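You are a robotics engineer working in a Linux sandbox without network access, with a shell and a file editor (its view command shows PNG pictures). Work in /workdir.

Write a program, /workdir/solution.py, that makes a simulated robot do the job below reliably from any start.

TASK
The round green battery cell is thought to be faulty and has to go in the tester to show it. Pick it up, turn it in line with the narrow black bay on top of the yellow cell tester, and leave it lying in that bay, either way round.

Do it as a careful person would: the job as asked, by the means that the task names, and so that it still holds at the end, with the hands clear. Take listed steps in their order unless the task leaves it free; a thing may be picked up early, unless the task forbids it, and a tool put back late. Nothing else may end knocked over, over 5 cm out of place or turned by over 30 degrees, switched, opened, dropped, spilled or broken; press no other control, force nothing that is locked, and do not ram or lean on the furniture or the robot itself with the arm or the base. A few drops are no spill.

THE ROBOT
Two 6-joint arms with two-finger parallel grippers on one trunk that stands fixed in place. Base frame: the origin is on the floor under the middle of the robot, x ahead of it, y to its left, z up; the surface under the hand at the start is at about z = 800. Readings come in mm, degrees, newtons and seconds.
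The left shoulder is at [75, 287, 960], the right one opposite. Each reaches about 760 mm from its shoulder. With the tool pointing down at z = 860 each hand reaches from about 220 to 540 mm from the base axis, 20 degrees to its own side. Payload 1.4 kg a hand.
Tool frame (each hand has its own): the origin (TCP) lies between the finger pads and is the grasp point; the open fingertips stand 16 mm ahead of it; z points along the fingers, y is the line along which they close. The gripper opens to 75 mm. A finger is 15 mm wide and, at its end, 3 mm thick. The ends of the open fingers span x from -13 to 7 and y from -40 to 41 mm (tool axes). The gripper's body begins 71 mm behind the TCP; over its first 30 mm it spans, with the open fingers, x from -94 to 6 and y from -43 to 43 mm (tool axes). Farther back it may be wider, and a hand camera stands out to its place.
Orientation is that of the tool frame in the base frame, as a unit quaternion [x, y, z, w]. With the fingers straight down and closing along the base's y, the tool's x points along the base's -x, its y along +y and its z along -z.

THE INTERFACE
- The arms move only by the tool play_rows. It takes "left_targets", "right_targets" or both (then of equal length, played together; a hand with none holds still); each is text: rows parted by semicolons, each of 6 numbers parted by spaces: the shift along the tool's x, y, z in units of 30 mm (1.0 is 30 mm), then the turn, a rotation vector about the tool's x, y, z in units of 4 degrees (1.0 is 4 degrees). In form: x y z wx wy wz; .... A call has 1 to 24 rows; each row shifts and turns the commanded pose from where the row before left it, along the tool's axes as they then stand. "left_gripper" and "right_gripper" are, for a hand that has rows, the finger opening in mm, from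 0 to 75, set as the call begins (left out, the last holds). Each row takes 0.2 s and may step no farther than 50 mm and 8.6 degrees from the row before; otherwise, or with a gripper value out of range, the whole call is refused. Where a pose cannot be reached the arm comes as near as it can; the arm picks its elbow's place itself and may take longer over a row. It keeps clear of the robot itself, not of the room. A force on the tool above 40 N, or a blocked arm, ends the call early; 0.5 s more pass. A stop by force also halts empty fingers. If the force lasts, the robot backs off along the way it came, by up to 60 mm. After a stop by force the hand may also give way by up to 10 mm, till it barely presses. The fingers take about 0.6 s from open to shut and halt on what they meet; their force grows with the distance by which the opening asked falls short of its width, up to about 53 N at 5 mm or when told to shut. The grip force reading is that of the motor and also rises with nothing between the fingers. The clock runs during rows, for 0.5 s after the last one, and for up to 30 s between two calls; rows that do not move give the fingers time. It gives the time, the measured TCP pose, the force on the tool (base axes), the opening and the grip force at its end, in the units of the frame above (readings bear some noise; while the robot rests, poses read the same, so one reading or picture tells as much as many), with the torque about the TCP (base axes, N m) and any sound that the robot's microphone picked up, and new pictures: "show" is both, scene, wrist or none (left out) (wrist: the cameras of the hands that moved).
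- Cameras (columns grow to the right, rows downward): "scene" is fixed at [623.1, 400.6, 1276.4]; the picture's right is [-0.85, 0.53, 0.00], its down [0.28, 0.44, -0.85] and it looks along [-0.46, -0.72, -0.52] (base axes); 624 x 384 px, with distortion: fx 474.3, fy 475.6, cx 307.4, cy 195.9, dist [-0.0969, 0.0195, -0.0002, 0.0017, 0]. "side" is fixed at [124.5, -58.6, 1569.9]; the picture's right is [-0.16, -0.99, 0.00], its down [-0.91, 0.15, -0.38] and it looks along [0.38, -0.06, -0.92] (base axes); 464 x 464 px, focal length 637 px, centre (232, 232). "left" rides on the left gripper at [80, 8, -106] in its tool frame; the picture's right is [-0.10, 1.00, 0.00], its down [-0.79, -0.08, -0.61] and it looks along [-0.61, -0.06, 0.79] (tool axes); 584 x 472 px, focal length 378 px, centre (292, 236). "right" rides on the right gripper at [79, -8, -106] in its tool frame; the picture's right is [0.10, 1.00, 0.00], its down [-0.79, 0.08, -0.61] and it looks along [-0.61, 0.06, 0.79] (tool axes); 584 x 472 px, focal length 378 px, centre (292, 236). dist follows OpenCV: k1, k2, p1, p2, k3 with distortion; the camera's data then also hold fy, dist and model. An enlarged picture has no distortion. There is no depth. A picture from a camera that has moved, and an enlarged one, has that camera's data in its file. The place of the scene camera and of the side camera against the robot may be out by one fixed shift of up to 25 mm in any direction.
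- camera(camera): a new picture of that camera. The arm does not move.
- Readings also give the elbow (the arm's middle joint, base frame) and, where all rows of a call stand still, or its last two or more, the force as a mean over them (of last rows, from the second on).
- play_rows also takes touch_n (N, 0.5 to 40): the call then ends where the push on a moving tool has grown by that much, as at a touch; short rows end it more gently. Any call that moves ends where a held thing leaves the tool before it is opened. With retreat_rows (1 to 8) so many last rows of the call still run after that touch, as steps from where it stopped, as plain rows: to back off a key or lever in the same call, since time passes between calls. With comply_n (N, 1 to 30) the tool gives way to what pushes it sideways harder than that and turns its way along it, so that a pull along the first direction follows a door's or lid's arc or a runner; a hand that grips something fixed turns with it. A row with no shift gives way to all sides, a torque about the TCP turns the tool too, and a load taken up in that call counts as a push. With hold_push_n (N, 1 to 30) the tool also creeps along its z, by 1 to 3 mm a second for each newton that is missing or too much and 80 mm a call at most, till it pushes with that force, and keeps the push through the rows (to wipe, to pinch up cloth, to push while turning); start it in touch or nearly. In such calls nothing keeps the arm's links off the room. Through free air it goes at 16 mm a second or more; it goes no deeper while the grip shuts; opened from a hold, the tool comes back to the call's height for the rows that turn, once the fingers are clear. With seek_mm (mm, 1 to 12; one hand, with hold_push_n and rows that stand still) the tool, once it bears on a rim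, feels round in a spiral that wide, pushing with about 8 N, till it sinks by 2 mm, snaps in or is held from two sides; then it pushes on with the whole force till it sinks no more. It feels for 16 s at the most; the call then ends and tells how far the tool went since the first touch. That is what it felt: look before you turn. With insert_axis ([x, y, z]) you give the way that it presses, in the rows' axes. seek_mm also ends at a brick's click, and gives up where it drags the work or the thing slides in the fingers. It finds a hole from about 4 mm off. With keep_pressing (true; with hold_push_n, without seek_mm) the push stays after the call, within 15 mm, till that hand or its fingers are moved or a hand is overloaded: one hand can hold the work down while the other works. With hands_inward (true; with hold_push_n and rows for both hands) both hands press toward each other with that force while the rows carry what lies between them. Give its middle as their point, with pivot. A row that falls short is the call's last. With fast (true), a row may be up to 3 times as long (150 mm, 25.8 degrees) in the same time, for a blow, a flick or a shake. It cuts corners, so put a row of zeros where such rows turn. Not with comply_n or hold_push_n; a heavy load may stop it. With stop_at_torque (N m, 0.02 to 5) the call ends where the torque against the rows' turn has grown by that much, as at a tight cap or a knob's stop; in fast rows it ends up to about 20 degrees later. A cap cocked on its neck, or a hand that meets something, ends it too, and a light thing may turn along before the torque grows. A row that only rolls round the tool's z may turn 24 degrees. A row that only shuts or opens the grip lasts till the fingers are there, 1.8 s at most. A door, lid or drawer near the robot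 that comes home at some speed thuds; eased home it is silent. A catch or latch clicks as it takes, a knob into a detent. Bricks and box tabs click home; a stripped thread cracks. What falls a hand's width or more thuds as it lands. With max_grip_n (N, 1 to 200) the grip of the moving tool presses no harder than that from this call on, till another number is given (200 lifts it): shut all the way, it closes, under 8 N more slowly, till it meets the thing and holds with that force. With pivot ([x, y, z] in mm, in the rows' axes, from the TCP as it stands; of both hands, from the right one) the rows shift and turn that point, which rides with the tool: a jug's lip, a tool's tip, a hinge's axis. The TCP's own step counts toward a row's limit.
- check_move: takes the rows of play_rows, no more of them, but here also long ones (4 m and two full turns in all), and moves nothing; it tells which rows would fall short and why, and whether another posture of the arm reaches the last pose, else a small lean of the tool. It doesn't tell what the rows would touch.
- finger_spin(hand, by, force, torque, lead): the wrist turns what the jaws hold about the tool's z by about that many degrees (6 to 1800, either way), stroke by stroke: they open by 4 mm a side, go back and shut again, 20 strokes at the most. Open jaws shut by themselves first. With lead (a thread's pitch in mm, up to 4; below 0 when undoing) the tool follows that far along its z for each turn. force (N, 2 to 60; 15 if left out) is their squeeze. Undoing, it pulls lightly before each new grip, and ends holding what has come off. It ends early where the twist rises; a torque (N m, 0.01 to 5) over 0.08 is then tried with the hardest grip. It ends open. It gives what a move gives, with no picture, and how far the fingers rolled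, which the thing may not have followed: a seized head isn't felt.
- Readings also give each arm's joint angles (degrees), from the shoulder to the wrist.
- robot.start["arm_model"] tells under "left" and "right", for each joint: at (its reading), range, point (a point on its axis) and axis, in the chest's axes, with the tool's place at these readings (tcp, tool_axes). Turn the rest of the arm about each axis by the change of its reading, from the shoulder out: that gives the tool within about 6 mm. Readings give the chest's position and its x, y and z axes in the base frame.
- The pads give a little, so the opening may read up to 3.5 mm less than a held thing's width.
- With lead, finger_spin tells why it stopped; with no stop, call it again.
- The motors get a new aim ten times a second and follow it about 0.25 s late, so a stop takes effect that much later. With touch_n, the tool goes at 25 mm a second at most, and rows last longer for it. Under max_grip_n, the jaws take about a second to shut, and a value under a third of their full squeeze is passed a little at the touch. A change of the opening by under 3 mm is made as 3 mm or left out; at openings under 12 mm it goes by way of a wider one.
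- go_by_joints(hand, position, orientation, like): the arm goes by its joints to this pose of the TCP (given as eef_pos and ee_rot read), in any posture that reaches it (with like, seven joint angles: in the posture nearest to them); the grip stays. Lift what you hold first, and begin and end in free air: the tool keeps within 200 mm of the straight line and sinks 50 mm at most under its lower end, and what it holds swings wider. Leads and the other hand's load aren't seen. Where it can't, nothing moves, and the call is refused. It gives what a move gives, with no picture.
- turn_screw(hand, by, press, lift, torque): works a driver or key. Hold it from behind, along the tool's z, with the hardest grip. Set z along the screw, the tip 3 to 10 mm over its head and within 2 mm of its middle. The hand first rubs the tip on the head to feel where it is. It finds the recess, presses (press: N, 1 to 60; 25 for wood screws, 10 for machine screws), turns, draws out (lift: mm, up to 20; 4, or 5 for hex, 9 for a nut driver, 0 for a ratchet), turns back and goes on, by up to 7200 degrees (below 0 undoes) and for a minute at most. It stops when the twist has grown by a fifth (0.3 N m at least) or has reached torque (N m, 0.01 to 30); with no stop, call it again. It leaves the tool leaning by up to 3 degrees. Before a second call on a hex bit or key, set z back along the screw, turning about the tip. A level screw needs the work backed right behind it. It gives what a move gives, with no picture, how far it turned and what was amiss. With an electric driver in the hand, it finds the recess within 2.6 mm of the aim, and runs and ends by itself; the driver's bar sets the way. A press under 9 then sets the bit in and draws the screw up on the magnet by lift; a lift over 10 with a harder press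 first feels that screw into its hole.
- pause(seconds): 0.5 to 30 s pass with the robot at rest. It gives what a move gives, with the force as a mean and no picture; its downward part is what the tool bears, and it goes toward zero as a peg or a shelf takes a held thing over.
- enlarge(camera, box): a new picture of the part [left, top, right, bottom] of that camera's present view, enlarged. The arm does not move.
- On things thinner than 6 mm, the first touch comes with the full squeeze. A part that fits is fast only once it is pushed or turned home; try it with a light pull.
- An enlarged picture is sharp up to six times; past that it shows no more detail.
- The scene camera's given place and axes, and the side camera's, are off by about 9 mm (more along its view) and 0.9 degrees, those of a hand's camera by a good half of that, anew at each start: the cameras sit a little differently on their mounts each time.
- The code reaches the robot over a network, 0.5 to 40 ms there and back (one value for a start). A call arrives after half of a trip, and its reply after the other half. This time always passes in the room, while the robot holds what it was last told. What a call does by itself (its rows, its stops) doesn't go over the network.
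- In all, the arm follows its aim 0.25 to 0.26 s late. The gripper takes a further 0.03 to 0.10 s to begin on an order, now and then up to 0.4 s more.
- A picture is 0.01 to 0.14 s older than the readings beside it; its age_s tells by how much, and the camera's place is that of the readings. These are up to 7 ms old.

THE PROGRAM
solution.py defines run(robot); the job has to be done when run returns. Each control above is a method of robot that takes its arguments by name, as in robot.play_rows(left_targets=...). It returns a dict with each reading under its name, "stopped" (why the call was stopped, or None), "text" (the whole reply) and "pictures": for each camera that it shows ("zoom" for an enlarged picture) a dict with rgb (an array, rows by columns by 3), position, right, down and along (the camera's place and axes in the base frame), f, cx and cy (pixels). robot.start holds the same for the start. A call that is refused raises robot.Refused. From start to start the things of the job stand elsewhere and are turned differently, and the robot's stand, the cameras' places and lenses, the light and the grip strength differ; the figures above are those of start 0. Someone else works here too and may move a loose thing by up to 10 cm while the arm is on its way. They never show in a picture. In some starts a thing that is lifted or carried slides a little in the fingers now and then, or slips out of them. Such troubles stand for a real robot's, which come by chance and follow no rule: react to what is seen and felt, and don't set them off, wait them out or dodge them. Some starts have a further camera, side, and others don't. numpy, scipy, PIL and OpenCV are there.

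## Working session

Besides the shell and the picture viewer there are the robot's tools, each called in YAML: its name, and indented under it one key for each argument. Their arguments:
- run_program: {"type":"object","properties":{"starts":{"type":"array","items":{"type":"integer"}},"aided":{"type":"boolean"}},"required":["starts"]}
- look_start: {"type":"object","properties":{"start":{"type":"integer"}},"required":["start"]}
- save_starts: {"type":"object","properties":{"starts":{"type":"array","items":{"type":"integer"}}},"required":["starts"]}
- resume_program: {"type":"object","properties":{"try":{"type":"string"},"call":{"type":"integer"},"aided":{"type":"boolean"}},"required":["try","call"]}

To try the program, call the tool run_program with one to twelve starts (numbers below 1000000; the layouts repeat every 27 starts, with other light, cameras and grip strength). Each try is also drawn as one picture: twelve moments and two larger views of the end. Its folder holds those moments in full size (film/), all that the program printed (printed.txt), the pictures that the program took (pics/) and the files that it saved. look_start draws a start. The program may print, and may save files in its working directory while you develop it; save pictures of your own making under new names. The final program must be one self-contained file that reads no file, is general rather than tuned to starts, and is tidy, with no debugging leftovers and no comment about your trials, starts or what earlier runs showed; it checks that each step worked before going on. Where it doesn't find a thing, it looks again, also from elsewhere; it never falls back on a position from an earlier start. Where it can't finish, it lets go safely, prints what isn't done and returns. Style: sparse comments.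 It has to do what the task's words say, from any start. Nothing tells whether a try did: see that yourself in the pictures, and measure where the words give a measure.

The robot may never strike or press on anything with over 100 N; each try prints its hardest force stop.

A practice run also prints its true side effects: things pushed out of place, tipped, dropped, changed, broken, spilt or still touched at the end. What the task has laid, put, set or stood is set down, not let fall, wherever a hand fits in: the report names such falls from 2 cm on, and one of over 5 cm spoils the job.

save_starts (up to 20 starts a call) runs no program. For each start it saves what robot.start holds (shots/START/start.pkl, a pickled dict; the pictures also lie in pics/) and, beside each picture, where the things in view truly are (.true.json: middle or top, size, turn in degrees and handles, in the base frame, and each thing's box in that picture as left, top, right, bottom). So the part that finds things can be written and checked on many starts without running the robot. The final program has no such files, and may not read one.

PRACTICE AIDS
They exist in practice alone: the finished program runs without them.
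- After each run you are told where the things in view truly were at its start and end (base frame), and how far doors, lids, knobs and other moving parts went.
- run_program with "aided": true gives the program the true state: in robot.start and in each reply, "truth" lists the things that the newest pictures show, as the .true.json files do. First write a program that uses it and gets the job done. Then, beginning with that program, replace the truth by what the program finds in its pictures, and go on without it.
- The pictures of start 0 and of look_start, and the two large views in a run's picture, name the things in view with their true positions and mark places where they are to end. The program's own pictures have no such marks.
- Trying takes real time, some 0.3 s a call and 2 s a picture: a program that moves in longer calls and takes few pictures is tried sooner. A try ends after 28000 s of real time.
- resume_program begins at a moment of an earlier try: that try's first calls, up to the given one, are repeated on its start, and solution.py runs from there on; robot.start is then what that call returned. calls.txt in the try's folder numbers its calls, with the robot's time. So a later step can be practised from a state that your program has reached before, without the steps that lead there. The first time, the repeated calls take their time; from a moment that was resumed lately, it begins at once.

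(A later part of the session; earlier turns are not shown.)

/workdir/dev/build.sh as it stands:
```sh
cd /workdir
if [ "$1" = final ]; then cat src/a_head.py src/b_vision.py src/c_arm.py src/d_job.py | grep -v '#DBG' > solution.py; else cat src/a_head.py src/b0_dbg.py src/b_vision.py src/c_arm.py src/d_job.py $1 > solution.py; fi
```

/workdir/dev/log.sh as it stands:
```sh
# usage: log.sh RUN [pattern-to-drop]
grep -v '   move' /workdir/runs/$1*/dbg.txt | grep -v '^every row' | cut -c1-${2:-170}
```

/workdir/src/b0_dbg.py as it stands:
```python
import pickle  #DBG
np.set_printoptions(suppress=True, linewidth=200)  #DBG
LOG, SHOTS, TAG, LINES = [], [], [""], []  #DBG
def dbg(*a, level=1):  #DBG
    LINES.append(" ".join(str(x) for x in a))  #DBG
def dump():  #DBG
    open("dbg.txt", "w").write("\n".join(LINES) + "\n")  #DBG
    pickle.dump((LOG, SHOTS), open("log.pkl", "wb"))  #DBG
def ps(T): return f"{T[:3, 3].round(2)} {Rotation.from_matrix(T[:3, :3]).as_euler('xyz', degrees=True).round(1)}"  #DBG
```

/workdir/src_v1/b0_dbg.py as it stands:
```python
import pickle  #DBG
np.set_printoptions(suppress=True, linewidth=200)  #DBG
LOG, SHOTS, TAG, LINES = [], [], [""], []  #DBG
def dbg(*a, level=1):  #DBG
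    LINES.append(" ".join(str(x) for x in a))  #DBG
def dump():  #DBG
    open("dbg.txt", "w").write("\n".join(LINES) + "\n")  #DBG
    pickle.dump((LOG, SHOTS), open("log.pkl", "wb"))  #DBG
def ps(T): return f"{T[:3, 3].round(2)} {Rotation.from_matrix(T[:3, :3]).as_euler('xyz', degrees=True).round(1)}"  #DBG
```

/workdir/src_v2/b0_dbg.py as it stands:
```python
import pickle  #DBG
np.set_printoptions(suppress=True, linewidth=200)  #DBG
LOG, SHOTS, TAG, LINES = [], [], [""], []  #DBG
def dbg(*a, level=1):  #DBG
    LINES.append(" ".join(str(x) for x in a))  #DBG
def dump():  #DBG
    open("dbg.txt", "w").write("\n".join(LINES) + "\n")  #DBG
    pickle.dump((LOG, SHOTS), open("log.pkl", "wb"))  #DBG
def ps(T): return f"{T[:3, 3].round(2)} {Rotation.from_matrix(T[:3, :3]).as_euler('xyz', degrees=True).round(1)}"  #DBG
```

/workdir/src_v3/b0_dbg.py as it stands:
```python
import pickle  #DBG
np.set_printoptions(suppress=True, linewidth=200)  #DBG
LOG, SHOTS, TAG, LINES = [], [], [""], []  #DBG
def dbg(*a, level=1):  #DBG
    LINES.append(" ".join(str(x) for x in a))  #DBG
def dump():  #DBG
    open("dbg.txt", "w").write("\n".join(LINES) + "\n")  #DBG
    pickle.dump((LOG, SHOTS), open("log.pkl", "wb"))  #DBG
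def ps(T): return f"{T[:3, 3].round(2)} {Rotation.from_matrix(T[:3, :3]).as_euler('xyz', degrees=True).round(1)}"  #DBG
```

```bash
cd /workdir && python dev/sum.py 024; grep -H INJECT runs/024*/dbg.txt; sh dev/log.sh 024_start110 150 | head -90
```

```text
start108 Tr(15,0,) > 15,0, dcell 7 picks 3 line 4 slide [0.9 1.2 0.5] Tmin 0.96 tilt 4.0 Cmin 0.72 plus -1.15 end [1.14, 0.12, 6.18] tips 1 presses 2
start109 Tr(10,0,) > 15,0, dcell 5 picks 3 line 4 slide [0.8 1.1 0.5] Tmin 0.96 tilt 0.9 Cmin 0.78 plus -1.19 end [1.17, 0.38, 6.16] tips 1 presses 2
start110 Tl(15,0,) > 15,0, dcell 23 picks 7 line 4 slide [0.5 0.8 0.7] Tmin 0.89 tilt 3.7 Cmin 0.86 plus 2.85 end [-0.64, -1.22, 6.48] tips 2 presses 2
start111 Tl(0,0,) > 0,0, dcell 22 picks 3 line 5 slide [0.2 0.4 0.7] Tmin 0.86 tilt 1.5 Cmin 0.70 plus 1.33 end [-0.36, -1.22, 5.71] tips 2 presses 2
start112 Tl(25,0,) > 30,0, dcell 20 picks 4 line 3 slide [0.4 0.6 0.2] Tmin 0.91 tilt 1.8 Cmin 0.78 plus -1.57 end [0.39, -1.02, 7.21] tips 3 presses 2
start114 Tr(10,0,) > 10,0, dcell 6 picks 4 line 3 slide [0.6 1.  1. ] Tmin 0.00 tilt 3.0 Cmin 0.78 plus 1.6 end [-0.46, -0.13, 6.48] tips 1 presses 2
start115 Tr(0,0,) > 0,0, dcell 12 picks 3 line 5 slide [0.4 0.7 1.1] Tmin 0.95 tilt 0.4 Cmin 0.78 plus 1.2 end [-0.63, 1.64, 6.41] tips 1 presses 2
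start117 Tl(15,0,) Tl(15,0,) > 15,0, dcell 14 picks 5 line 4 slide [0.6 0.4 0.6] Tmin 0.97 tilt 4.0 Cmin 0.00 plus -1.57 end [0.63, -0.58, 6.72] tips 2 presses 2 the cell is not where it was
runs/024_start108/dbg.txt:INJECT cell [-44. -25.   0.]
runs/024_start109/dbg.txt:INJECT tester [30. -9.  0.]
runs/024_start110/dbg.txt:INJECT tester [38. 52.  0.]
runs/024_start111/dbg.txt:INJECT tester [ 46. -25.   0.]
runs/024_start112/dbg.txt:INJECT tester [33. 16.  0.]
runs/024_start114/dbg.txt:INJECT tester [-68. -15.   0.]
runs/024_start115/dbg.txt:INJECT tester [-23. -47.   0.]
runs/024_start117/dbg.txt:INJECT cell [-99. -11.   0.]
fingers left [ 2.47 -1.87  0.45  0.44  0.2  -0.6 ] 0.95
fingers right [-3.36  3.99  4.59  0.45  0.69 -0.28] 0.94
survey tester [463.35 -17.08 822.  ] [0. 0. 0.] cell [ 320.95 -115.13  807.1 ] [  0.    0.  172.1]
INJECT tester [38. 52.  0.]
plan True left (15, 0, False) [ 320.95 -115.13  807.1 ] [ 0.   0.  -7.9] [501.77  58.93 829.1 ] [ 0.   0.  -1.3]
tester [465.4  -40.38 828.47] [-2.  -2.6  1. ] 0.97 228
tester [460.7  -43.04 829.64] [-3.  -2.4  1.2] 0.99 328
   fits [((-1, True), 0.82, 62), ((-1, False), 1.0, 76), ((1, True), 1.0, 76), ((1, False), 1.0, 76)] 0.0
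cell [ 311.78 -136.62  814.83] [ 1.  -2.2 -6.6] 1.0 0.4
refined (15, 0, False) [ 311.78 -136.62  814.83] [ 0.   0.  -6.6] [459.97 -18.61 836.83] [0.  0.  1.2]
OFFSET [-151.26 -114.09  -13.38] [ 3.4  0.5 -7.8]
OFFSET [-151.26 -114.09  -13.38] [ 3.4  0.5 -7.8]
miss [-15.8  25.1  70.7] [ -3.   25.1 -72.4  -0.7   0.8   1.3]
   fits [((-1, True), 0.82, 62), ((-1, False), 1.0, 76), ((1, True), 1.0, 76), ((1, False), 1.0, 76)] 0.4
cell [ 308.71 -134.9   814.37] [ 0.3 -1.7 -6.8] 1.0 0.8
miss [-4.7  0.4 22.8] [ -1.3   0.4 -23.2  -0.3   0.4  -0.3]
   fits [((-1, True), 0.75, 57), ((-1, False), 0.92, 70), ((1, True), 0.91, 69), ((1, False), 0.92, 70)] 0.8
cell [ 309.16 -133.34  813.62] [-0.6 -1.7 -6.8] 0.92 1.2
miss [ 1.5 -3.6  5.5] [-2.9 -3.6 -5.   0.6 -0.5  0.2]
   fits [((-1, True), 0.82, 62), ((-1, False), 0.99, 75), ((1, True), 1.0, 76), ((1, False), 0.99, 75)] 1.2
cell [ 307.93 -135.45  814.42] [-0.2 -1.7 -6.9] 1.0 1.61
miss [-5.6  1.3 25.3] [ -1.2   1.3 -25.9   0.2  -0.1  -0.4]
   fits [((-1, True), 0.68, 52), ((-1, False), 0.86, 65), ((1, True), 0.86, 65), ((1, False), 0.86, 65)] 1.61
cell [ 308.91 -133.25  813.41] [-0.2 -1.9 -6.6] 0.86 2.01
miss [-0.2 -3.   1.5] [-0.2 -3.  -1.5  0.2 -0.2  0.6]
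   fits [((-1, True), 0.74, 56), ((-1, False), 0.88, 67), ((1, True), 0.88, 67), ((1, False), 0.88, 67)] 2.01
cell [ 308.9  -133.15  813.21] [-0.2 -1.8 -6.7] 0.88 2.41
miss [ 0.6 -0.5  2.3] [-1.2 -0.5 -2.1  0.2 -0.1  0.2]
   fits [((-1, True), 0.71, 54), ((-1, False), 0.82, 62), ((1, True), 0.86, 65), ((1, False), 0.82, 62)] 2.41
cell [ 309.06 -133.06  813.27] [ 0.1 -2.  -6.7] 0.86 2.85
miss [-0.2  0.6 -0.1] [ 0.2  0.6  0.1 -0.1  0.1  0.6]
gripped 12.5 50.3 [ 2.6 -4.   0.5]
tester [459.63 -39.98 829.31] [-2.9 -2.4  1.2] 1.0 265
   fits [((1, True), 1.0, 39), ((1, False), 0.95, 37)] 2.85
cell [461.52 -19.47 860.25] [-3.3 -3.   1. ] 1.0 2.85
held [ 0.1  -0.1  13.03] [-180.   -12.6  179.8] 12.5
OFFSET [ 3.62 -5.22 31.82] [-0.4 -0.6 -0.3]
tester [459.13 -39.12 828.67] [-2.6 -2.5  1.3] 0.98 268
   fits [((1, True), 1.0, 39), ((1, False), 0.9, 35)] 2.85
cell [456.37 -13.86 851.6 ] [-2.7 -1.7  0.9] 1.0 2.85
held [ 0.52 -0.04 12.3 ] [-180.   -13.2  179.9] 12.5
OFFSET [-1.22  0.14 24.13] [-0.1  0.7 -0.3]
tester [458.2  -40.02 829.52] [-2.8 -2.5  1.5] 0.98 261
   fits [((1, True), 1.0, 39), ((1, False), 1.0, 39)] 2.85
cell [457.48 -14.08 847.49] [-2.2 -2.6  0.9] 1.0 2.85
held [ 0.43 -0.05 12.47] [180.  -13.1 179.8] 12.5
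OFFSET [ 0.75  0.94 19.2 ] [ 0.6 -0.1 -0.6]
tester [458.53 -39.07 828.1 ] [-2.9 -2.4  1.6] 0.99 249
   fits [((1, True), 1.0, 39), ((1, False), 0.95, 37)] 2.85
cell [456.71 -14.81 849.28] [-2.7 -2.6  1.6] 1.0 2.85
held [ 0.57 -0.03 12.24] [180.  -13.3 179.9] 12.5
OFFSET [-0.26 -0.92 22.42] [ 0.3 -0.1  0. ]
   press [ 1.  -1.3  3.6] lead [-1.7  1.5 -5.9] F [ 3.1 -2.6  2.3]
   press [ 0.6 -1.3  2.5] lead [-1.3  1.5 -8.8] F [ 3.7 -3.3  3.5]
   press [ 0.6 -1.1  0.5] lead [ -1.3   1.3 -10.8] F [ 2.3 -2.1  3.8]
   press [ 0.7 -1.   0.3] lead [ -1.4   1.2 -14.6] F [ 4.5 -2.9  5.3]
   pressed [ 0.7 -1.   0.3] lead [ -1.4   1.2 -14.6] F [ 4.5 -2.9  5.3]
tester [458.29 -37.91 828.36] [-2.7 -2.4  1.6] 0.98 239
OFFSET [ 0.36 -1.03  9.72] [-0.1 -0.6  0.1]
OFFSET [ 0.36 -1.03  9.72] [-0.1 -0.6  0.1]
tester [458.53 -39.56 829.81] [-2.8 -2.5  1.4] 0.89 242
tips [-2.2  3.2 -2.6]
tester [458.27 -39.87 828.83] [-2.8 -2.3  1.4] 0.9 292
tips [ 0.1 -0.3  1.3]
   press [-0.   0.8  4.7] lead [-1.2  0.1 -7.8] F [ 1.8 -1.9  3.1]
   press [-0.5  0.3  3.8] lead [ -0.7   0.6 -10.9] F [ 2.4 -1.1  3.2]
   press [0.1 0.4 2.3] lead [ -1.3   0.5 -13.4] F [ 1.9 -1.5  5. ]
   press [0.1 0.2 1.9] lead [ -1.3   0.7 -17. ] F [ 5.4 -4.1  7.6]
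   press [0.1 0.3 1.6] lead [ -1.3   0.6 -20.7] F [ 5.4 -4.   8.4]
   press [0.1 0.4 1.4] lead [ -1.3   0.5 -24.5] F [ 3.7 -2.5  8.5]
   press [-0.   0.1  1.2] lead [ -1.2   0.8 -28.3] F [ 4.  -3.4 10.7]
   pressed [ 0.3 -0.3  1. ] lead [ -1.5   1.2 -32.1] F [ 2.  -3.9 11.8]
tips after [-2.1  1.  -0.1]
tester [459.4  -40.   829.54] [-2.9 -2.3  1.5] 0.96 325
   fits [((-1, True), 0.88, 67), ((-1, False), 1.0, 76), ((1, True), 0.88, 67), ((1, False), 1.0, 76)] 2.85
cell [457.94 -16.85 834.83] [-3.  -2.6  1.4] 1.0 2.85
OFFSET [-0.64 -1.22  6.48] [-0.1 -0.2 -0.1]
```

```bash
cd /workdir && (cat dev/inject.py; echo 'MODES=["noside","blind"]') > /tmp/inj.py; sh dev/build.sh /tmp/inj.py
```

```text
(no output)
```

run_program:
  starts: [118,128,129,131,119,121]

```text
start 118: the program ran to its end; ended at 151 s after 148 calls; force stops 0; side effects: none; picture: runs/025_start118/film.png
truly, at the start (base frame, mm): rechargeable cell middle [607.0, 9.0, 807.0], turned 64.0 degrees; tester bay top [638.0, 134.0, 822.0], turned 0.0 degrees; rechargeable cell middle [518.0, -100.0, 807.0], turned -90.0 degrees; parts scale tare button middle [539.0, 255.0, 819.0], slid to -0.0 (shut 0.0, open 2.0); direction pad middle [577.0, -98.0, 806.0], turned -90.0 degrees; compartment divider middle [589.0, -143.0, 821.0], turned -90.0 degrees; flex film bag middle [609.0, -168.0, 841.0], its own corners [[584.0, -131.0, 842.0], [588.0, -208.0, 837.0], [627.0, -198.0, 842.0], [636.0, -134.0, 841.0]], 100% lying open; direction pad middle [594.0, -124.0, 806.0], turned -65.0 degrees; flex film bag middle [616.0, -177.0, 840.0], its own corners [[581.0, -126.0, 841.0], [584.0, -223.0, 835.0], [648.0, -226.0, 841.0], [652.0, -133.0, 837.0]], 100% lying open;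 tester spring contact middle [613.0, 134.0, 829.0], slid to -0.0 (shut 0.0, open 4.0); compartment divider middle [589.0, -259.0, 821.0], turned -90.0 degrees; organiser lid middle [637.0, -203.0, 849.0], turned to -0.0 degrees (shut 0.0, open 185.0); round four-way contact pad middle [598.0, -243.0, 803.0], turned -90.0 degrees; battery cover middle [634.0, -151.0, 805.0], turned -91.0 degrees; large two-key contact pad middle [583.0, -288.0, 806.0], turned -90.0 degrees; pointed trigger middle [630.0, -233.0, 825.0], turned -89.0 degrees
truly, at the end (base frame, mm): rechargeable cell middle [639.0, 134.0, 829.0], turned 0.0 degrees; tester bay top [638.0, 134.0, 822.0], turned 0.0 degrees; tester spring contact middle [612.0, 134.0, 829.0], slid to 1.4 (shut 0.0, open 4.0); cell tester middle [638.0, 110.0, 817.0], turned 0.0 degrees; load test button middle [665.0, 90.0, 825.0], slid to -0.0 (shut 0.0, open 3.0); parts scale tare button middle [539.0, 255.0, 819.0], slid to -0.0 (shut 0.0, open 2.0); parts scale middle [625.0, 310.0, 809.0], turned -90.0 degrees; direction pad middle [577.0, -98.0, 806.0], turned -90.0 degrees; rechargeable cell middle [518.0, -100.0, 807.0], turned -90.0 degrees; charge button middle [828.0, 190.0, 827.0], slid to -0.0 (shut 0.0, open 3.0); rechargeable cell middle [764.0, -40.0, 807.0], turned -63.0 degrees; direction pad middle [594.0, -124.0, 806.0], turned -65.0 degrees; compartment divider middle [589.0, -143.0, 821.0], turned -90.0 degrees; battery pack middle [652.0, -140.0, 805.0], turned -89.0 degrees; flex film bag middle [609.0, -168.0, 841.0], its own corners [[584.0, -131.0, 842.0], [588.0, -208.0, 837.0], [627.0, -198.0, 842.0], [636.0, -134.0, 841.0]], 100% lying open; mini screwdriver middle [687.0, -147.0, 805.0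], turned -90.0 degrees
truly, parts that move: parts scale tare button slides from 0 (shut) to 2 (open) mm: -0 at the start, -0 to -0 on the way, -0 at the end; tester spring contact slides from 0 (shut) to 4 (open) mm: -0 at the start, -0 to 1.5 on the way, 1.4 at the end; organiser lid turns from 0 (shut) to 185 (open) degrees: -0 at the start, -0 to -0 on the way, -0 at the end; organiser latch turns from 0 (shut) to 80 (open) degrees: -0 at the start, -0 to -0 on the way, -0 at the end; load test button slides from 0 (shut) to 3 (open) mm: -0 at the start, -0 to -0 on the way, -0 at the end; charge button slides from 0 (shut) to 3 (open) mm: -0 at the start, -0 to -0 on the way, -0 at the end; charger spring contact slides from 0 (shut) to 4 (open) mm: -0 at the start, -0 to -0 on the way, -0 at the end
MODE noside
The green cell lies in the tester's bay.

start 128: the program ran to its end; ended at 94 s after 93 calls; force stops 0; side effects: none; picture: runs/025_start128/film.png
truly, at the start (base frame, mm): rechargeable cell middle [395.0, -117.0, 807.0], turned 35.0 degrees; tester bay top [534.0, 34.0, 822.0], turned 0.0 degrees; rechargeable cell middle [414.0, -200.0, 807.0], turned -90.0 degrees; parts scale tare button middle [489.0, 155.0, 819.0], slid to -0.0 (shut 0.0, open 2.0); tester spring contact middle [509.0, 34.0, 829.0], slid to -0.0 (shut 0.0, open 4.0); direction pad middle [527.0, -198.0, 806.0], turned -90.0 degrees; cell tester middle [534.0, 10.0, 817.0], turned 0.0 degrees; compartment divider middle [539.0, -243.0, 821.0], turned -90.0 degrees; direction pad middle [544.0, -224.0, 806.0], turned -65.0 degrees; flex film bag middle [559.0, -268.0, 841.0], its own corners [[534.0, -231.0, 842.0], [538.0, -308.0, 837.0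], [577.0, -298.0, 842.0], [586.0, -234.0, 841.0]], 100% lying open; load test button middle [561.0, -10.0, 825.0], slid to -0.0 (shut 0.0, open 3.0); parts scale middle [575.0, 210.0, 809.0], turned -90.0 degrees; flex film bag middle [566.0, -277.0, 840.0], its own corners [[531.0, -226.0, 841.0], [534.0, -323.0, 835.0], [598.0, -326.0, 841.0], [601.0, -233.0, 837.0]], 100% lying open; organiser lid middle [587.0, -303.0, 849.0], turned to -0.0 degrees (shut 0.0, open 185.0); battery cover middle [584.0, -251.0, 805.0], turned -91.0 degrees; compartment divider middle [539.0, -359.0, 821.0], turned -90.0 degrees
truly, at the end (base frame, mm): rechargeable cell middle [534.0, 36.0, 829.0], turned 1.0 degrees; tester bay top [533.0, 34.0, 822.0], turned 0.0 degrees; tester spring contact middle [507.0, 34.0, 829.0], slid to 1.4 (shut 0.0, open 4.0); cell tester middle [534.0, 10.0, 817.0], turned 0.0 degrees; load test button middle [561.0, -10.0, 825.0], slid to -0.0 (shut 0.0, open 3.0); parts scale tare button middle [489.0, 155.0, 819.0], slid to -0.0 (shut 0.0, open 2.0); parts scale middle [575.0, 210.0, 809.0], turned -90.0 degrees; direction pad middle [527.0, -198.0, 806.0], turned -90.0 degrees; rechargeable cell middle [414.0, -200.0, 807.0], turned -90.0 degrees; direction pad middle [544.0, -224.0, 806.0], turned -65.0 degrees; compartment divider middle [539.0, -243.0, 821.0], turned -90.0 degrees; rechargeable cell middle [714.0, -140.0, 807.0], turned -63.0 degrees; charge button middle [778.0, 90.0, 827.0], slid to -0.0 (shut 0.0, open 3.0); flex film bag middle [559.0, -268.0, 841.0], its own corners [[534.0, -231.0, 842.0], [538.0, -308.0, 837.0], [577.0, -298.0, 842.0], [586.0, -234.0, 841.0]], 100% lying open; battery pack middle [602.0, -240.0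, 805.0], turned -89.0 degrees; battery cover middle [584.0, -251.0, 805.0], turned -91.0 degrees
truly, parts that move: parts scale tare button slides from 0 (shut) to 2 (open) mm: -0 at the start, -0 to -0 on the way, -0 at the end; tester spring contact slides from 0 (shut) to 4 (open) mm: -0 at the start, -0 to 1.4 on the way, 1.4 at the end; load test button slides from 0 (shut) to 3 (open) mm: -0 at the start, -0 to -0 on the way, -0 at the end; organiser lid turns from 0 (shut) to 185 (open) degrees: -0 at the start, -0 to -0 on the way, -0 at the end; charge button slides from 0 (shut) to 3 (open) mm: -0 at the start, -0 to -0 on the way, -0 at the end
MODE noside
The green cell lies in the tester's bay.

start 129: the program ran to its end; ended at 119 s after 196 calls; force stops 0; side effects: none; picture: runs/025_start129/film.png
truly, at the start (base frame, mm): rechargeable cell middle [212.0, 39.0, 807.0], turned 81.0 degrees; tester bay top [418.0, 84.0, 822.0], turned 0.0 degrees; rechargeable cell middle [298.0, -150.0, 807.0], turned -90.0 degrees; tester spring contact middle [393.0, 84.0, 829.0], slid to -0.0 (shut 0.0, open 4.0); load test button middle [445.0, 40.0, 825.0], slid to -0.0 (shut 0.0, open 3.0); cell tester middle [418.0, 60.0, 817.0], turned 0.0 degrees; parts scale tare button middle [489.0, 205.0, 819.0], slid to -0.0 (shut 0.0, open 2.0); parts scale middle [575.0, 260.0, 809.0], turned -90.0 degrees; direction pad middle [527.0, -148.0, 806.0], turned -90.0 degrees; direction pad middle [544.0, -174.0, 806.0], turned -65.0 degrees; parts dish middle [560.0, 460.0, 821.0], turned -90.0 degrees; battery cover middle [584.0, -201.0, 805.0], turned -91.0 degrees; organiser lid middle [587.0, -253.0, 849.0], turned to -0.0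 degrees (shut 0.0, open 185.0); battery pack middle [602.0, -190.0, 805.0], turned -89.0 degrees; compartment divider middle [539.0, -309.0, 821.0], turned -90.0 degrees; parts organiser middle [587.0, -247.0, 821.0], turned -90.0 degrees
truly, at the end (base frame, mm): rechargeable cell middle [419.0, 84.0, 829.0], turned 180.0 degrees; tester bay top [418.0, 84.0, 822.0], turned 0.0 degrees; tester spring contact middle [391.0, 84.0, 829.0], slid to 1.4 (shut 0.0, open 4.0); load test button middle [445.0, 40.0, 825.0], slid to -0.0 (shut 0.0, open 3.0); cell tester middle [418.0, 60.0, 817.0], turned 0.0 degrees; parts scale tare button middle [489.0, 205.0, 819.0], slid to -0.0 (shut 0.0, open 2.0); rechargeable cell middle [298.0, -150.0, 807.0], turned -90.0 degrees; parts scale middle [575.0, 260.0, 809.0], turned -90.0 degrees; compartment divider middle [539.0, -309.0, 821.0], turned -90.0 degrees; large two-key contact pad middle [533.0, -338.0, 806.0], turned -90.0 degrees; wide four-key contact pad middle [545.0, -340.0, 803.0], turned -90.0 degrees; round four-way contact pad middle [548.0, -293.0, 803.0], turned -90.0 degrees; diamond four-key contact pad middle [551.0, -347.0, 805.0], turned -90.0 degrees; battery pack middle [602.0, -190.0, 805.0], turned -89.0 degrees; battery cover middle [584.0, -201.0, 805.0], turned -91.0 degrees; organiser lid middle [587.0, -253.0, 849.0], turned to -0.0 degrees (shut 0.0, open 185.0)
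truly, parts that move: tester spring contact slides from 0 (shut) to 4 (open) mm: -0 at the start, -0 to 1.4 on the way, 1.4 at the end; load test button slides from 0 (shut) to 3 (open) mm: -0 at the start, -0 to -0 on the way, -0 at the end; parts scale tare button slides from 0 (shut) to 2 (open) mm: -0 at the start, -0 to -0 on the way, -0 at the end; organiser lid turns from 0 (shut) to 185 (open) degrees: -0 at the start, -0 to -0 on the way, -0 at the end; organiser latch turns from 0 (shut) to 80 (open) degrees: -0 at the start, -0 to -0 on the way, -0 at the end
MODE noside
The green cell lies in the tester's bay.

start 131: the program ran to its end; ended at 94 s after 92 calls; force stops 0; side effects: none; picture: runs/025_start131/film.png
truly, at the start (base frame, mm): rechargeable cell middle [222.0, -94.0, 807.0], turned -148.0 degrees; tester bay top [459.0, -28.0, 822.0], turned 0.0 degrees; tester spring contact middle [435.0, -28.0, 829.0], slid to -0.0 (shut 0.0, open 4.0); rechargeable cell middle [340.0, -262.0, 807.0], turned -90.0 degrees; cell tester middle [460.0, -52.0, 817.0], turned 0.0 degrees; parts scale tare button middle [489.0, 155.0, 819.0], slid to -0.0 (shut 0.0, open 2.0); load test button middle [487.0, -72.0, 825.0], slid to -0.0 (shut 0.0, open 3.0); direction pad middle [527.0, -198.0, 806.0], turned -90.0 degrees; compartment divider middle [539.0, -243.0, 821.0], turned -90.0 degrees; flex film bag middle [559.0, -268.0, 841.0], its own corners [[534.0, -231.0, 842.0], [538.0, -308.0, 837.0], [577.0, -298.0, 842.0], [586.0, -234.0, 841.0]], 100% lying open; direction pad middle [544.0, -224.0, 806.0], turned -65.0 degrees; flex film bag middle [566.0, -277.0, 840.0], its own corners [[531.0, -226.0, 841.0], [534.0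, -323.0, 835.0], [598.0, -326.0, 841.0], [601.0, -233.0, 837.0]], 100% lying open; organiser lid middle [587.0, -303.0, 849.0], turned to -0.0 degrees (shut 0.0, open 185.0); parts scale middle [575.0, 210.0, 809.0], turned -90.0 degrees; battery cover middle [584.0, -251.0, 805.0], turned -91.0 degrees; battery pack middle [602.0, -240.0, 805.0], turned -89.0 degrees
truly, at the end (base frame, mm): rechargeable cell middle [460.0, -28.0, 829.0], turned -180.0 degrees; tester bay top [459.0, -28.0, 822.0], turned 0.0 degrees; tester spring contact middle [433.0, -28.0, 829.0], slid to 1.4 (shut 0.0, open 4.0); load test button middle [487.0, -72.0, 825.0], slid to -0.0 (shut 0.0, open 3.0); cell tester middle [460.0, -52.0, 817.0], turned 0.0 degrees; direction pad middle [527.0, -198.0, 806.0], turned -90.0 degrees; parts scale tare button middle [489.0, 155.0, 819.0], slid to -0.0 (shut 0.0, open 2.0); direction pad middle [544.0, -224.0, 806.0], turned -65.0 degrees; rechargeable cell middle [340.0, -262.0, 807.0], turned -90.0 degrees; flex film bag middle [566.0, -277.0, 840.0], its own corners [[531.0, -226.0, 841.0], [534.0, -323.0, 835.0], [598.0, -326.0, 841.0], [601.0, -233.0, 837.0]], 100% lying open; battery cover middle [584.0, -251.0, 805.0], turned -91.0 degrees; battery pack middle [602.0, -240.0, 805.0], turned -89.0 degrees; light guide middle [611.0, -262.0, 808.0], turned -90.0 degrees; parts scale middle [575.0, 210.0, 809.0], turned -90.0 degrees; mini screwdriver middle [637.0, -247.0, 805.0], turned -90.0 degrees; pry tool middle [613.0, -255.0, 803.0], turned -90.0 degrees
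truly, parts that move: tester spring contact slides from 0 (shut) to 4 (open) mm: -0 at the start, -0 to 1.7 on the way, 1.4 at the end; parts scale tare button slides from 0 (shut) to 2 (open) mm: -0 at the start, -0 to -0 on the way, -0 at the end; load test button slides from 0 (shut) to 3 (open) mm: -0 at the start, -0 to -0 on the way, -0 at the end; organiser lid turns from 0 (shut) to 185 (open) degrees: -0 at the start, -0 to -0 on the way, -0 at the end
MODE noside
The green cell lies in the tester's bay.

start 119: the program ran to its end; ended at 64 s after 64 calls; force stops 0; side effects: none; picture: runs/025_start119/film.png
truly, at the start (base frame, mm): rechargeable cell middle [261.0, -73.0, 807.0], turned 145.0 degrees; tester bay top [353.0, 84.0, 822.0], turned 0.0 degrees; tester spring contact middle [328.0, 84.0, 829.0], slid to -0.0 (shut 0.0, open 4.0); cell tester middle [353.0, 60.0, 817.0], turned 0.0 degrees; load test button middle [380.0, 40.0, 825.0], slid to -0.0 (shut 0.0, open 3.0); rechargeable cell middle [233.0, -150.0, 807.0], turned -90.0 degrees; parts scale tare button middle [489.0, 205.0, 819.0], slid to -0.0 (shut 0.0, open 2.0); direction pad middle [527.0, -148.0, 806.0], turned -90.0 degrees; compartment divider middle [539.0, -193.0, 821.0], turned -90.0 degrees; parts scale middle [575.0, 260.0, 809.0], turned -90.0 degrees; direction pad middle [544.0, -174.0, 806.0], turned -65.0 degrees; flex film bag middle [559.0, -218.0, 841.0], its own corners [[534.0, -181.0, 842.0], [538.0, -258.0, 837.0], [577.0, -248.0, 842.0], [586.0, -184.0, 841.0]], 100% lying open; flex film bag middle [566.0, -227.0, 840.0], its own corners [[531.0, -176.0, 841.0], [534.0, -273.0, 835.0], [598.0, -276.0, 841.0], [602.0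, -183.0, 837.0]], 100% lying open; battery cover middle [584.0, -201.0, 805.0], turned -91.0 degrees; organiser lid middle [587.0, -253.0, 849.0], turned to -0.0 degrees (shut 0.0, open 185.0); battery pack middle [602.0, -190.0, 805.0], turned -89.0 degrees
truly, at the end (base frame, mm): rechargeable cell middle [354.0, 83.0, 829.0], turned -180.0 degrees; tester bay top [353.0, 84.0, 822.0], turned 0.0 degrees; tester spring contact middle [326.0, 84.0, 829.0], slid to 1.4 (shut 0.0, open 4.0); load test button middle [380.0, 40.0, 825.0], slid to -0.0 (shut 0.0, open 3.0); cell tester middle [353.0, 60.0, 817.0], turned 0.0 degrees; parts scale tare button middle [489.0, 205.0, 819.0], slid to -0.0 (shut 0.0, open 2.0); rechargeable cell middle [233.0, -150.0, 807.0], turned -90.0 degrees; parts scale middle [575.0, 260.0, 809.0], turned -90.0 degrees; compartment divider middle [539.0, -309.0, 821.0], turned -90.0 degrees; large two-key contact pad middle [533.0, -338.0, 806.0], turned -90.0 degrees; direction pad middle [527.0, -148.0, 806.0], turned -90.0 degrees; wide four-key contact pad middle [545.0, -340.0, 803.0], turned -90.0 degrees; round four-way contact pad middle [548.0, -293.0, 803.0], turned -90.0 degrees; diamond four-key contact pad middle [551.0, -347.0, 805.0], turned -90.0 degrees; flex film bag middle [566.0, -227.0, 840.0], its own corners [[531.0, -176.0, 841.0], [534.0, -273.0, 835.0], [598.0, -276.0, 841.0], [602.0, -183.0, 837.0]], 100% lying open; glossy ribbed trigger middle [580.0, -293.0, 834.0], turned -90.0 degrees
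truly, parts that move: tester spring contact slides from 0 (shut) to 4 (open) mm: -0 at the start, -0 to 1.4 on the way, 1.4 at the end; load test button slides from 0 (shut) to 3 (open) mm: -0 at the start, -0 to -0 on the way, -0 at the end; parts scale tare button slides from 0 (shut) to 2 (open) mm: -0 at the start, -0 to -0 on the way, -0 at the end; organiser lid turns from 0 (shut) to 185 (open) degrees: -0 at the start, -0 to -0 on the way, -0 at the end
MODE noside
The green cell lies in the tester's bay.

start 121: the program ran to its end; ended at 106 s after 111 calls; force stops 0; side effects: none; picture: runs/025_start121/film.png
truly, at the start (base frame, mm): rechargeable cell middle [316.0, -76.0, 807.0], turned 72.0 degrees; tester bay top [460.0, 16.0, 822.0], turned 0.0 degrees; rechargeable cell middle [340.0, -218.0, 807.0], turned -90.0 degrees; tester spring contact middle [435.0, 16.0, 829.0], slid to -0.0 (shut 0.0, open 4.0); cell tester middle [460.0, -8.0, 817.0], turned 0.0 degrees; load test button middle [487.0, -28.0, 825.0], slid to -0.0 (shut 0.0, open 3.0); compartment divider middle [539.0, -143.0, 821.0], turned -90.0 degrees; flex film bag middle [559.0, -168.0, 841.0], its own corners [[534.0, -131.0, 842.0], [538.0, -208.0, 837.0], [577.0, -198.0, 842.0], [586.0, -134.0, 841.0]], 100% lying open; compartment divider middle [539.0, -259.0, 821.0], turned -90.0 degrees; flex film bag middle [566.0, -177.0, 840.0], its own corners [[531.0, -126.0, 841.0], [534.0, -223.0, 835.0], [598.0, -226.0, 841.0], [602.0, -133.0, 837.0]], 100% lying open; direction pad middle [527.0, -98.0, 806.0], turned -90.0 degrees; direction pad middle [544.0, -124.0, 806.0], turned -65.0 degrees; organiser lid middle [587.0, -203.0, 849.0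], turned to -0.0 degrees (shut 0.0, open 185.0); large two-key contact pad middle [533.0, -288.0, 806.0], turned -90.0 degrees; round four-way contact pad middle [548.0, -243.0, 803.0], turned -90.0 degrees; glossy ribbed trigger middle [580.0, -243.0, 834.0], turned -90.0 degrees
truly, at the end (base frame, mm): rechargeable cell middle [460.0, 17.0, 829.0], turned 1.0 degrees; tester bay top [459.0, 16.0, 822.0], turned 1.0 degrees; tester spring contact middle [433.0, 16.0, 829.0], slid to 1.4 (shut 0.0, open 4.0); cell tester middle [460.0, -8.0, 817.0], turned 1.0 degrees; load test button middle [487.0, -28.0, 825.0], slid to -0.0 (shut 0.0, open 3.0); direction pad middle [527.0, -98.0, 806.0], turned -90.0 degrees; direction pad middle [544.0, -124.0, 806.0], turned -65.0 degrees; compartment divider middle [539.0, -143.0, 821.0], turned -90.0 degrees; flex film bag middle [559.0, -168.0, 841.0], its own corners [[534.0, -131.0, 842.0], [538.0, -208.0, 837.0], [577.0, -198.0, 842.0], [586.0, -134.0, 841.0]], 100% lying open; flex film bag middle [566.0, -177.0, 840.0], its own corners [[531.0, -126.0, 841.0], [534.0, -223.0, 835.0], [598.0, -226.0, 841.0], [602.0, -133.0, 837.0]], 100% lying open; battery cover middle [584.0, -151.0, 805.0], turned -91.0 degrees; battery pack middle [602.0, -140.0, 805.0], turned -89.0 degrees; light guide middle [612.0, -162.0, 808.0], turned -90.0 degrees; rechargeable cell middle [340.0, -218.0, 807.0], turned -90.0 degrees; organiser lid middle [587.0, -203.0, 849.0], turned to -0.0 degrees (shut 0.0, open 185.0); pry tool middle [613.0, -155.0, 803.0], turned -90.0 degrees
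truly, parts that move: tester spring contact slides from 0 (shut) to 4 (open) mm: -0 at the start, -0 to 1.4 on the way, 1.4 at the end; load test button slides from 0 (shut) to 3 (open) mm: -0 at the start, -0 to -0 on the way, -0 at the end; organiser lid turns from 0 (shut) to 185 (open) degrees: -0 at the start, -0 to -0 on the way, -0 at the end; controller direction pad slides from 0 (shut) to 2 (open) mm: -0 at the start, -0 to -0 on the way, -0 at the end; controller power button slides from 0 (shut) to 2 (open) mm: -0 at the start, -0 to -0 on the way, -0 at the end; parts scale tare button slides from 0 (shut) to 2 (open) mm: -0 at the start, -0 to -0 on the way, -0 at the end
MODE blind
The green cell lies in the tester's bay.
```

```bash
cd /workdir && python dev/sum.py 025; sh dev/build.sh; python -c "
for s in (2001,3502,4777,10235,20466,31007,45678,56781,123457,234569,500003,876543): print(s,s%27,end='; ')"
```

```text
start118 Tl(35,0,E) Tl(35,0,) > 40,0, dcell 24 picks 8 line 2 slide [0. 0. 0.] Tmin 0.89 tilt 3.9 Cmin 0.71 plus 1.19 end [-0.87, -0.38, 7.06] tips 2 presses 3
start119 Tl(0,0,) > 0,0, dcell 5 picks 3 line 2 slide [0.  0.  0.1] Tmin 0.92 tilt 1.3 Cmin 0.74 plus -1.2 end [0.81, -0.88, 6.2] tips 2 presses 2
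start121 Tr(15,0,) > 20,0, dcell 40 picks 3 line 5 slide [0.4 0.7 0.6] Tmin 0.97 tilt 5.5 Cmin 0.83 plus 1.2 end [-0.48, 1.2, 6.44] tips 2 presses 2
start128 Tr(30,0,) > 35,0, dcell 15 picks 4 line 4 slide [0.1 0.1 0.1] Tmin 0.97 tilt 2.1 Cmin 0.83 plus 1.65 end [-0.01, 2.12, 6.45] tips 1 presses 2
start129 Tr(0,0,E) Tl(0,0,) > 0,0, dcell 18 picks 7 line 3 slide [0.8 0.9 0.5] Tmin 0.87 tilt 2.8 Cmin 0.72 plus -1.17 end [0.79, 0.22, 6.25] tips 1 presses 3
start131 Tr(5,0,) > 5,0, dcell 12 picks 3 line 3 slide [0.2 0.2 0.1] Tmin 0.96 tilt 2.5 Cmin 0.89 plus -1.2 end [0.72, 0.4, 6.6] tips 2 presses 2
2001 3; 3502 19; 4777 25; 10235 2; 20466 0; 31007 11; 45678 21; 56781 0; 123457 13; 234569 20; 500003 17; 876543 15; 
```

run_program:
  starts: [2001,3502,4777,10235,20466,31007,45678,56781,123457,234569,500003,876543]

```text
start 2001: the program ran to its end; ended at 69 s after 67 calls; force stops 0; side effects: none; picture: runs/026_start2001/film.png
truly, at the start (base frame, mm): rechargeable cell middle [232.0, 71.0, 807.0], turned -122.0 degrees; tester bay top [357.0, 84.0, 822.0], turned 0.0 degrees; rechargeable cell middle [237.0, -150.0, 807.0], turned -90.0 degrees; tester spring contact middle [332.0, 84.0, 829.0], slid to -0.0 (shut 0.0, open 4.0); load test button middle [384.0, 40.0, 825.0], slid to -0.0 (shut 0.0, open 3.0); cell tester middle [357.0, 60.0, 817.0], turned 0.0 degrees; parts scale tare button middle [489.0, 205.0, 819.0], slid to -0.0 (shut 0.0, open 2.0); parts scale middle [575.0, 260.0, 809.0], turned -90.0 degrees; direction pad middle [527.0, -148.0, 806.0], turned -90.0 degrees; direction pad middle [544.0, -174.0, 806.0], turned -65.0 degrees; flex film bag middle [559.0, -218.0, 841.0], its own corners [[534.0, -181.0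, 842.0], [538.0, -258.0, 837.0], [577.0, -248.0, 842.0], [586.0, -184.0, 841.0]], 100% lying open; flex film bag middle [566.0, -227.0, 840.0], its own corners [[531.0, -176.0, 841.0], [534.0, -273.0, 835.0], [598.0, -276.0, 841.0], [602.0, -183.0, 837.0]], 100% lying open; parts dish middle [560.0, 460.0, 821.0], turned -90.0 degrees; battery cover middle [584.0, -201.0, 805.0], turned -91.0 degrees; organiser lid middle [587.0, -253.0, 849.0], turned to -0.0 degrees (shut 0.0, open 185.0); battery pack middle [602.0, -190.0, 805.0], turned -89.0 degrees
truly, at the end (base frame, mm): rechargeable cell middle [358.0, 82.0, 829.0], turned 0.0 degrees; tester bay top [356.0, 84.0, 822.0], turned 0.0 degrees; tester spring contact middle [330.0, 84.0, 829.0], slid to 1.4 (shut 0.0, open 4.0); load test button middle [384.0, 40.0, 825.0], slid to -0.0 (shut 0.0, open 3.0); cell tester middle [357.0, 60.0, 817.0], turned 0.0 degrees; rechargeable cell middle [237.0, -150.0, 807.0], turned -90.0 degrees; parts scale middle [575.0, 260.0, 809.0], turned -90.0 degrees; direction pad middle [527.0, -148.0, 806.0], turned -90.0 degrees; compartment divider middle [539.0, -309.0, 821.0], turned -90.0 degrees; large two-key contact pad middle [533.0, -338.0, 806.0], turned -90.0 degrees; wide four-key contact pad middle [545.0, -340.0, 803.0], turned -90.0 degrees; round four-way contact pad middle [548.0, -293.0, 803.0], turned -90.0 degrees; diamond four-key contact pad middle [551.0, -347.0, 805.0], turned -90.0 degrees; direction pad middle [544.0, -174.0, 806.0], turned -65.0 degrees; flex film bag middle [559.0, -218.0, 841.0], its own corners [[534.0, -181.0, 842.0], [538.0, -258.0, 837.0], [577.0, -248.0, 842.0], [586.0, -184.0, 841.0]], 100% lying open; flex film bag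 middle [566.0, -227.0, 840.0], its own corners [[531.0, -176.0, 841.0], [534.0, -273.0, 835.0], [598.0, -276.0, 841.0], [602.0, -183.0, 837.0]], 100% lying open
truly, parts that move: tester spring contact slides from 0 (shut) to 4 (open) mm: -0 at the start, -0 to 1.5 on the way, 1.4 at the end; load test button slides from 0 (shut) to 3 (open) mm: -0 at the start, -0 to -0 on the way, -0 at the end; parts scale tare button slides from 0 (shut) to 2 (open) mm: -0 at the start, -0 to -0 on the way, -0 at the end; organiser lid turns from 0 (shut) to 185 (open) degrees: -0 at the start, -0 to -0 on the way, -0 at the end
The green cell lies in the tester's bay.

start 3502: the program ran to its end; ended at 91 s after 87 calls; force stops 0; side effects: none; picture: runs/026_start3502/film.png
truly, at the start (base frame, mm): rechargeable cell middle [404.0, -91.0, 807.0], turned -160.0 degrees; tester bay top [440.0, 34.0, 822.0], turned 0.0 degrees; rechargeable cell middle [320.0, -200.0, 807.0], turned -90.0 degrees; tester spring contact middle [415.0, 34.0, 829.0], slid to -0.0 (shut 0.0, open 4.0); load test button middle [467.0, -10.0, 825.0], slid to -0.0 (shut 0.0, open 3.0); cell tester middle [440.0, 10.0, 817.0], turned 0.0 degrees; direction pad middle [577.0, -198.0, 806.0], turned -90.0 degrees; compartment divider middle [589.0, -243.0, 821.0], turned -90.0 degrees; flex film bag middle [609.0, -268.0, 841.0], its own corners [[584.0, -231.0, 842.0], [588.0, -308.0, 837.0], [627.0, -298.0, 842.0], [636.0, -234.0, 841.0]], 100% lying open; direction pad middle [594.0, -224.0, 806.0], turned -65.0 degrees; flex film bag middle [616.0, -277.0, 840.0], its own corners [[581.0, -226.0, 841.0], [584.0, -323.0, 835.0], [648.0, -326.0, 841.0], [651.0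, -233.0, 837.0]], 100% lying open; organiser lid middle [637.0, -303.0, 849.0], turned to -0.0 degrees (shut 0.0, open 185.0); battery cover middle [634.0, -251.0, 805.0], turned -91.0 degrees; parts scale tare button middle [539.0, 155.0, 819.0], slid to -0.0 (shut 0.0, open 2.0); parts organiser middle [637.0, -297.0, 821.0], turned -90.0 degrees; battery pack middle [652.0, -240.0, 805.0], turned -89.0 degrees
truly, at the end (base frame, mm): rechargeable cell middle [441.0, 35.0, 829.0], turned 180.0 degrees; tester bay top [440.0, 34.0, 822.0], turned 0.0 degrees; tester spring contact middle [413.0, 34.0, 829.0], slid to 1.4 (shut 0.0, open 4.0); cell tester middle [440.0, 10.0, 817.0], turned 0.0 degrees; load test button middle [467.0, -10.0, 825.0], slid to -0.0 (shut 0.0, open 3.0); parts scale tare button middle [539.0, 155.0, 819.0], slid to -0.0 (shut 0.0, open 2.0); rechargeable cell middle [320.0, -200.0, 807.0], turned -90.0 degrees; parts scale middle [625.0, 210.0, 809.0], turned -90.0 degrees; direction pad middle [577.0, -198.0, 806.0], turned -90.0 degrees; direction pad middle [594.0, -224.0, 806.0], turned -65.0 degrees; compartment divider middle [589.0, -243.0, 821.0], turned -90.0 degrees; flex film bag middle [609.0, -268.0, 841.0], its own corners [[584.0, -231.0, 842.0], [588.0, -308.0, 837.0], [627.0, -298.0, 842.0], [636.0, -234.0, 841.0]], 100% lying open; battery cover middle [634.0, -251.0, 805.0], turned -91.0 degrees; flex film bag middle [616.0, -277.0, 840.0], its own corners [[581.0, -226.0, 841.0], [584.0, -323.0, 835.0], [648.0, -326.0, 841.0], [651.0, -233.0, 837.0]], 100% lying open; battery pack middle [652.0, -240.0, 805.0], turned -89.0 degrees; light guide middle [661.0, -262.0, 808.0], turned -90.0 degrees
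truly, parts that move: tester spring contact slides from 0 (shut) to 4 (open) mm: -0 at the start, -0 to 1.4 on the way, 1.4 at the end; load test button slides from 0 (shut) to 3 (open) mm: -0 at the start, -0 to -0 on the way, -0 at the end; organiser lid turns from 0 (shut) to 185 (open) degrees: -0 at the start, -0 to -0 on the way, -0 at the end; parts scale tare button slides from 0 (shut) to 2 (open) mm: -0 at the start, -0 to -0 on the way, -0 at the end
The green cell lies in the tester's bay.

start 4777: the program ran to its end; ended at 100 s after 105 calls; force stops 0; side effects: none; picture: runs/026_start4777/film.png
truly, at the start (base frame, mm): rechargeable cell middle [311.0, -52.0, 807.0], turned 117.0 degrees; tester bay top [459.0, -53.0, 822.0], turned 0.0 degrees; rechargeable cell middle [340.0, -287.0, 807.0], turned -90.0 degrees; tester spring contact middle [435.0, -53.0, 829.0], slid to -0.0 (shut 0.0, open 4.0); parts scale tare button middle [489.0, 155.0, 819.0], slid to -0.0 (shut 0.0, open 2.0); cell tester middle [460.0, -77.0, 817.0], turned 0.0 degrees; load test button middle [487.0, -97.0, 825.0], slid to -0.0 (shut 0.0, open 3.0); direction pad middle [527.0, -198.0, 806.0], turned -90.0 degrees; compartment divider middle [539.0, -243.0, 821.0], turned -90.0 degrees; direction pad middle [544.0, -224.0, 806.0], turned -65.0 degrees; flex film bag middle [559.0, -268.0, 841.0], its own corners [[534.0, -231.0, 842.0], [538.0, -308.0, 837.0], [577.0, -298.0, 842.0], [586.0, -234.0, 841.0]], 100% lying open; flex film bag middle [566.0, -277.0, 840.0], its own corners [[531.0, -226.0, 841.0], [534.0, -323.0, 835.0], [598.0, -326.0, 841.0], [601.0, -233.0, 837.0]], 100% lying open; parts scale middle [575.0, 210.0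, 809.0], turned -90.0 degrees; organiser lid middle [587.0, -303.0, 849.0], turned to -0.0 degrees (shut 0.0, open 185.0); battery cover middle [584.0, -251.0, 805.0], turned -91.0 degrees; compartment divider middle [539.0, -359.0, 821.0], turned -90.0 degrees
truly, at the end (base frame, mm): rechargeable cell middle [459.0, -52.0, 829.0], turned 1.0 degrees; tester bay top [458.0, -53.0, 822.0], turned 1.0 degrees; tester spring contact middle [432.0, -53.0, 829.0], slid to 1.4 (shut 0.0, open 4.0); load test button middle [486.0, -96.0, 825.0], slid to -0.0 (shut 0.0, open 3.0); cell tester middle [459.0, -77.0, 817.0], turned 1.0 degrees; direction pad middle [527.0, -198.0, 806.0], turned -90.0 degrees; direction pad middle [544.0, -224.0, 806.0], turned -65.0 degrees; compartment divider middle [539.0, -243.0, 821.0], turned -90.0 degrees; parts scale tare button middle [489.0, 155.0, 819.0], slid to -0.0 (shut 0.0, open 2.0); flex film bag middle [559.0, -268.0, 841.0], its own corners [[534.0, -231.0, 842.0], [538.0, -308.0, 837.0], [577.0, -298.0, 842.0], [586.0, -234.0, 841.0]], 100% lying open; flex film bag middle [566.0, -277.0, 840.0], its own corners [[531.0, -226.0, 841.0], [534.0, -323.0, 835.0], [598.0, -326.0, 841.0], [601.0, -233.0, 837.0]], 100% lying open; battery cover middle [584.0, -251.0, 805.0], turned -91.0 degrees; battery pack middle [602.0, -240.0, 805.0], turned -89.0 degrees; rechargeable cell middle [340.0, -287.0, 807.0], turned -90.0 degrees; light guide middle [611.0, -262.0, 808.0], turned -90.0 degrees; mini screwdriver middle [637.0, -247.0, 805.0], turned -90.0 degrees
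truly, parts that move: tester spring contact slides from 0 (shut) to 4 (open) mm: -0 at the start, -0 to 1.4 on the way, 1.4 at the end; parts scale tare button slides from 0 (shut) to 2 (open) mm: -0 at the start, -0 to -0 on the way, -0 at the end; load test button slides from 0 (shut) to 3 (open) mm: -0 at the start, -0 to -0 on the way, -0 at the end; organiser lid turns from 0 (shut) to 185 (open) degrees: -0 at the start, -0 to -0 on the way, -0 at the end
The green cell lies in the tester's bay.

start 10235: the program ran to its end; ended at 79 s after 80 calls; force stops 0; side effects: none; picture: runs/026_start10235/film.png
truly, at the start (base frame, mm): rechargeable cell middle [317.0, -117.0, 807.0], turned -8.0 degrees; tester bay top [459.0, -2.0, 822.0], turned 0.0 degrees; rechargeable cell middle [340.0, -236.0, 807.0], turned -90.0 degrees; tester spring contact middle [435.0, -2.0, 829.0], slid to -0.0 (shut 0.0, open 4.0); cell tester middle [460.0, -26.0, 817.0], turned 0.0 degrees; compartment divider middle [539.0, -193.0, 821.0], turned -90.0 degrees; flex film bag middle [559.0, -218.0, 841.0], its own corners [[534.0, -181.0, 842.0], [538.0, -258.0, 837.0], [577.0, -248.0, 842.0], [586.0, -184.0, 841.0]], 100% lying open; compartment divider middle [539.0, -309.0, 821.0], turned -90.0 degrees; flex film bag middle [566.0, -227.0, 840.0], its own corners [[531.0, -176.0, 841.0], [534.0, -273.0, 835.0], [598.0, -276.0, 841.0], [602.0, -183.0, 837.0]], 100% lying open; direction pad middle [527.0, -148.0, 806.0], turned -90.0 degrees; load test button middle [487.0, -46.0, 825.0], slid to -0.0 (shut 0.0, open 3.0); direction pad middle [544.0, -174.0, 806.0], turned -65.0 degrees; round four-way contact pad middle [548.0, -293.0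, 803.0], turned -90.0 degrees; organiser lid middle [587.0, -253.0, 849.0], turned to -0.0 degrees (shut 0.0, open 185.0); parts scale tare button middle [489.0, 205.0, 819.0], slid to -0.0 (shut 0.0, open 2.0); glossy ribbed trigger middle [580.0, -293.0, 834.0], turned -90.0 degrees
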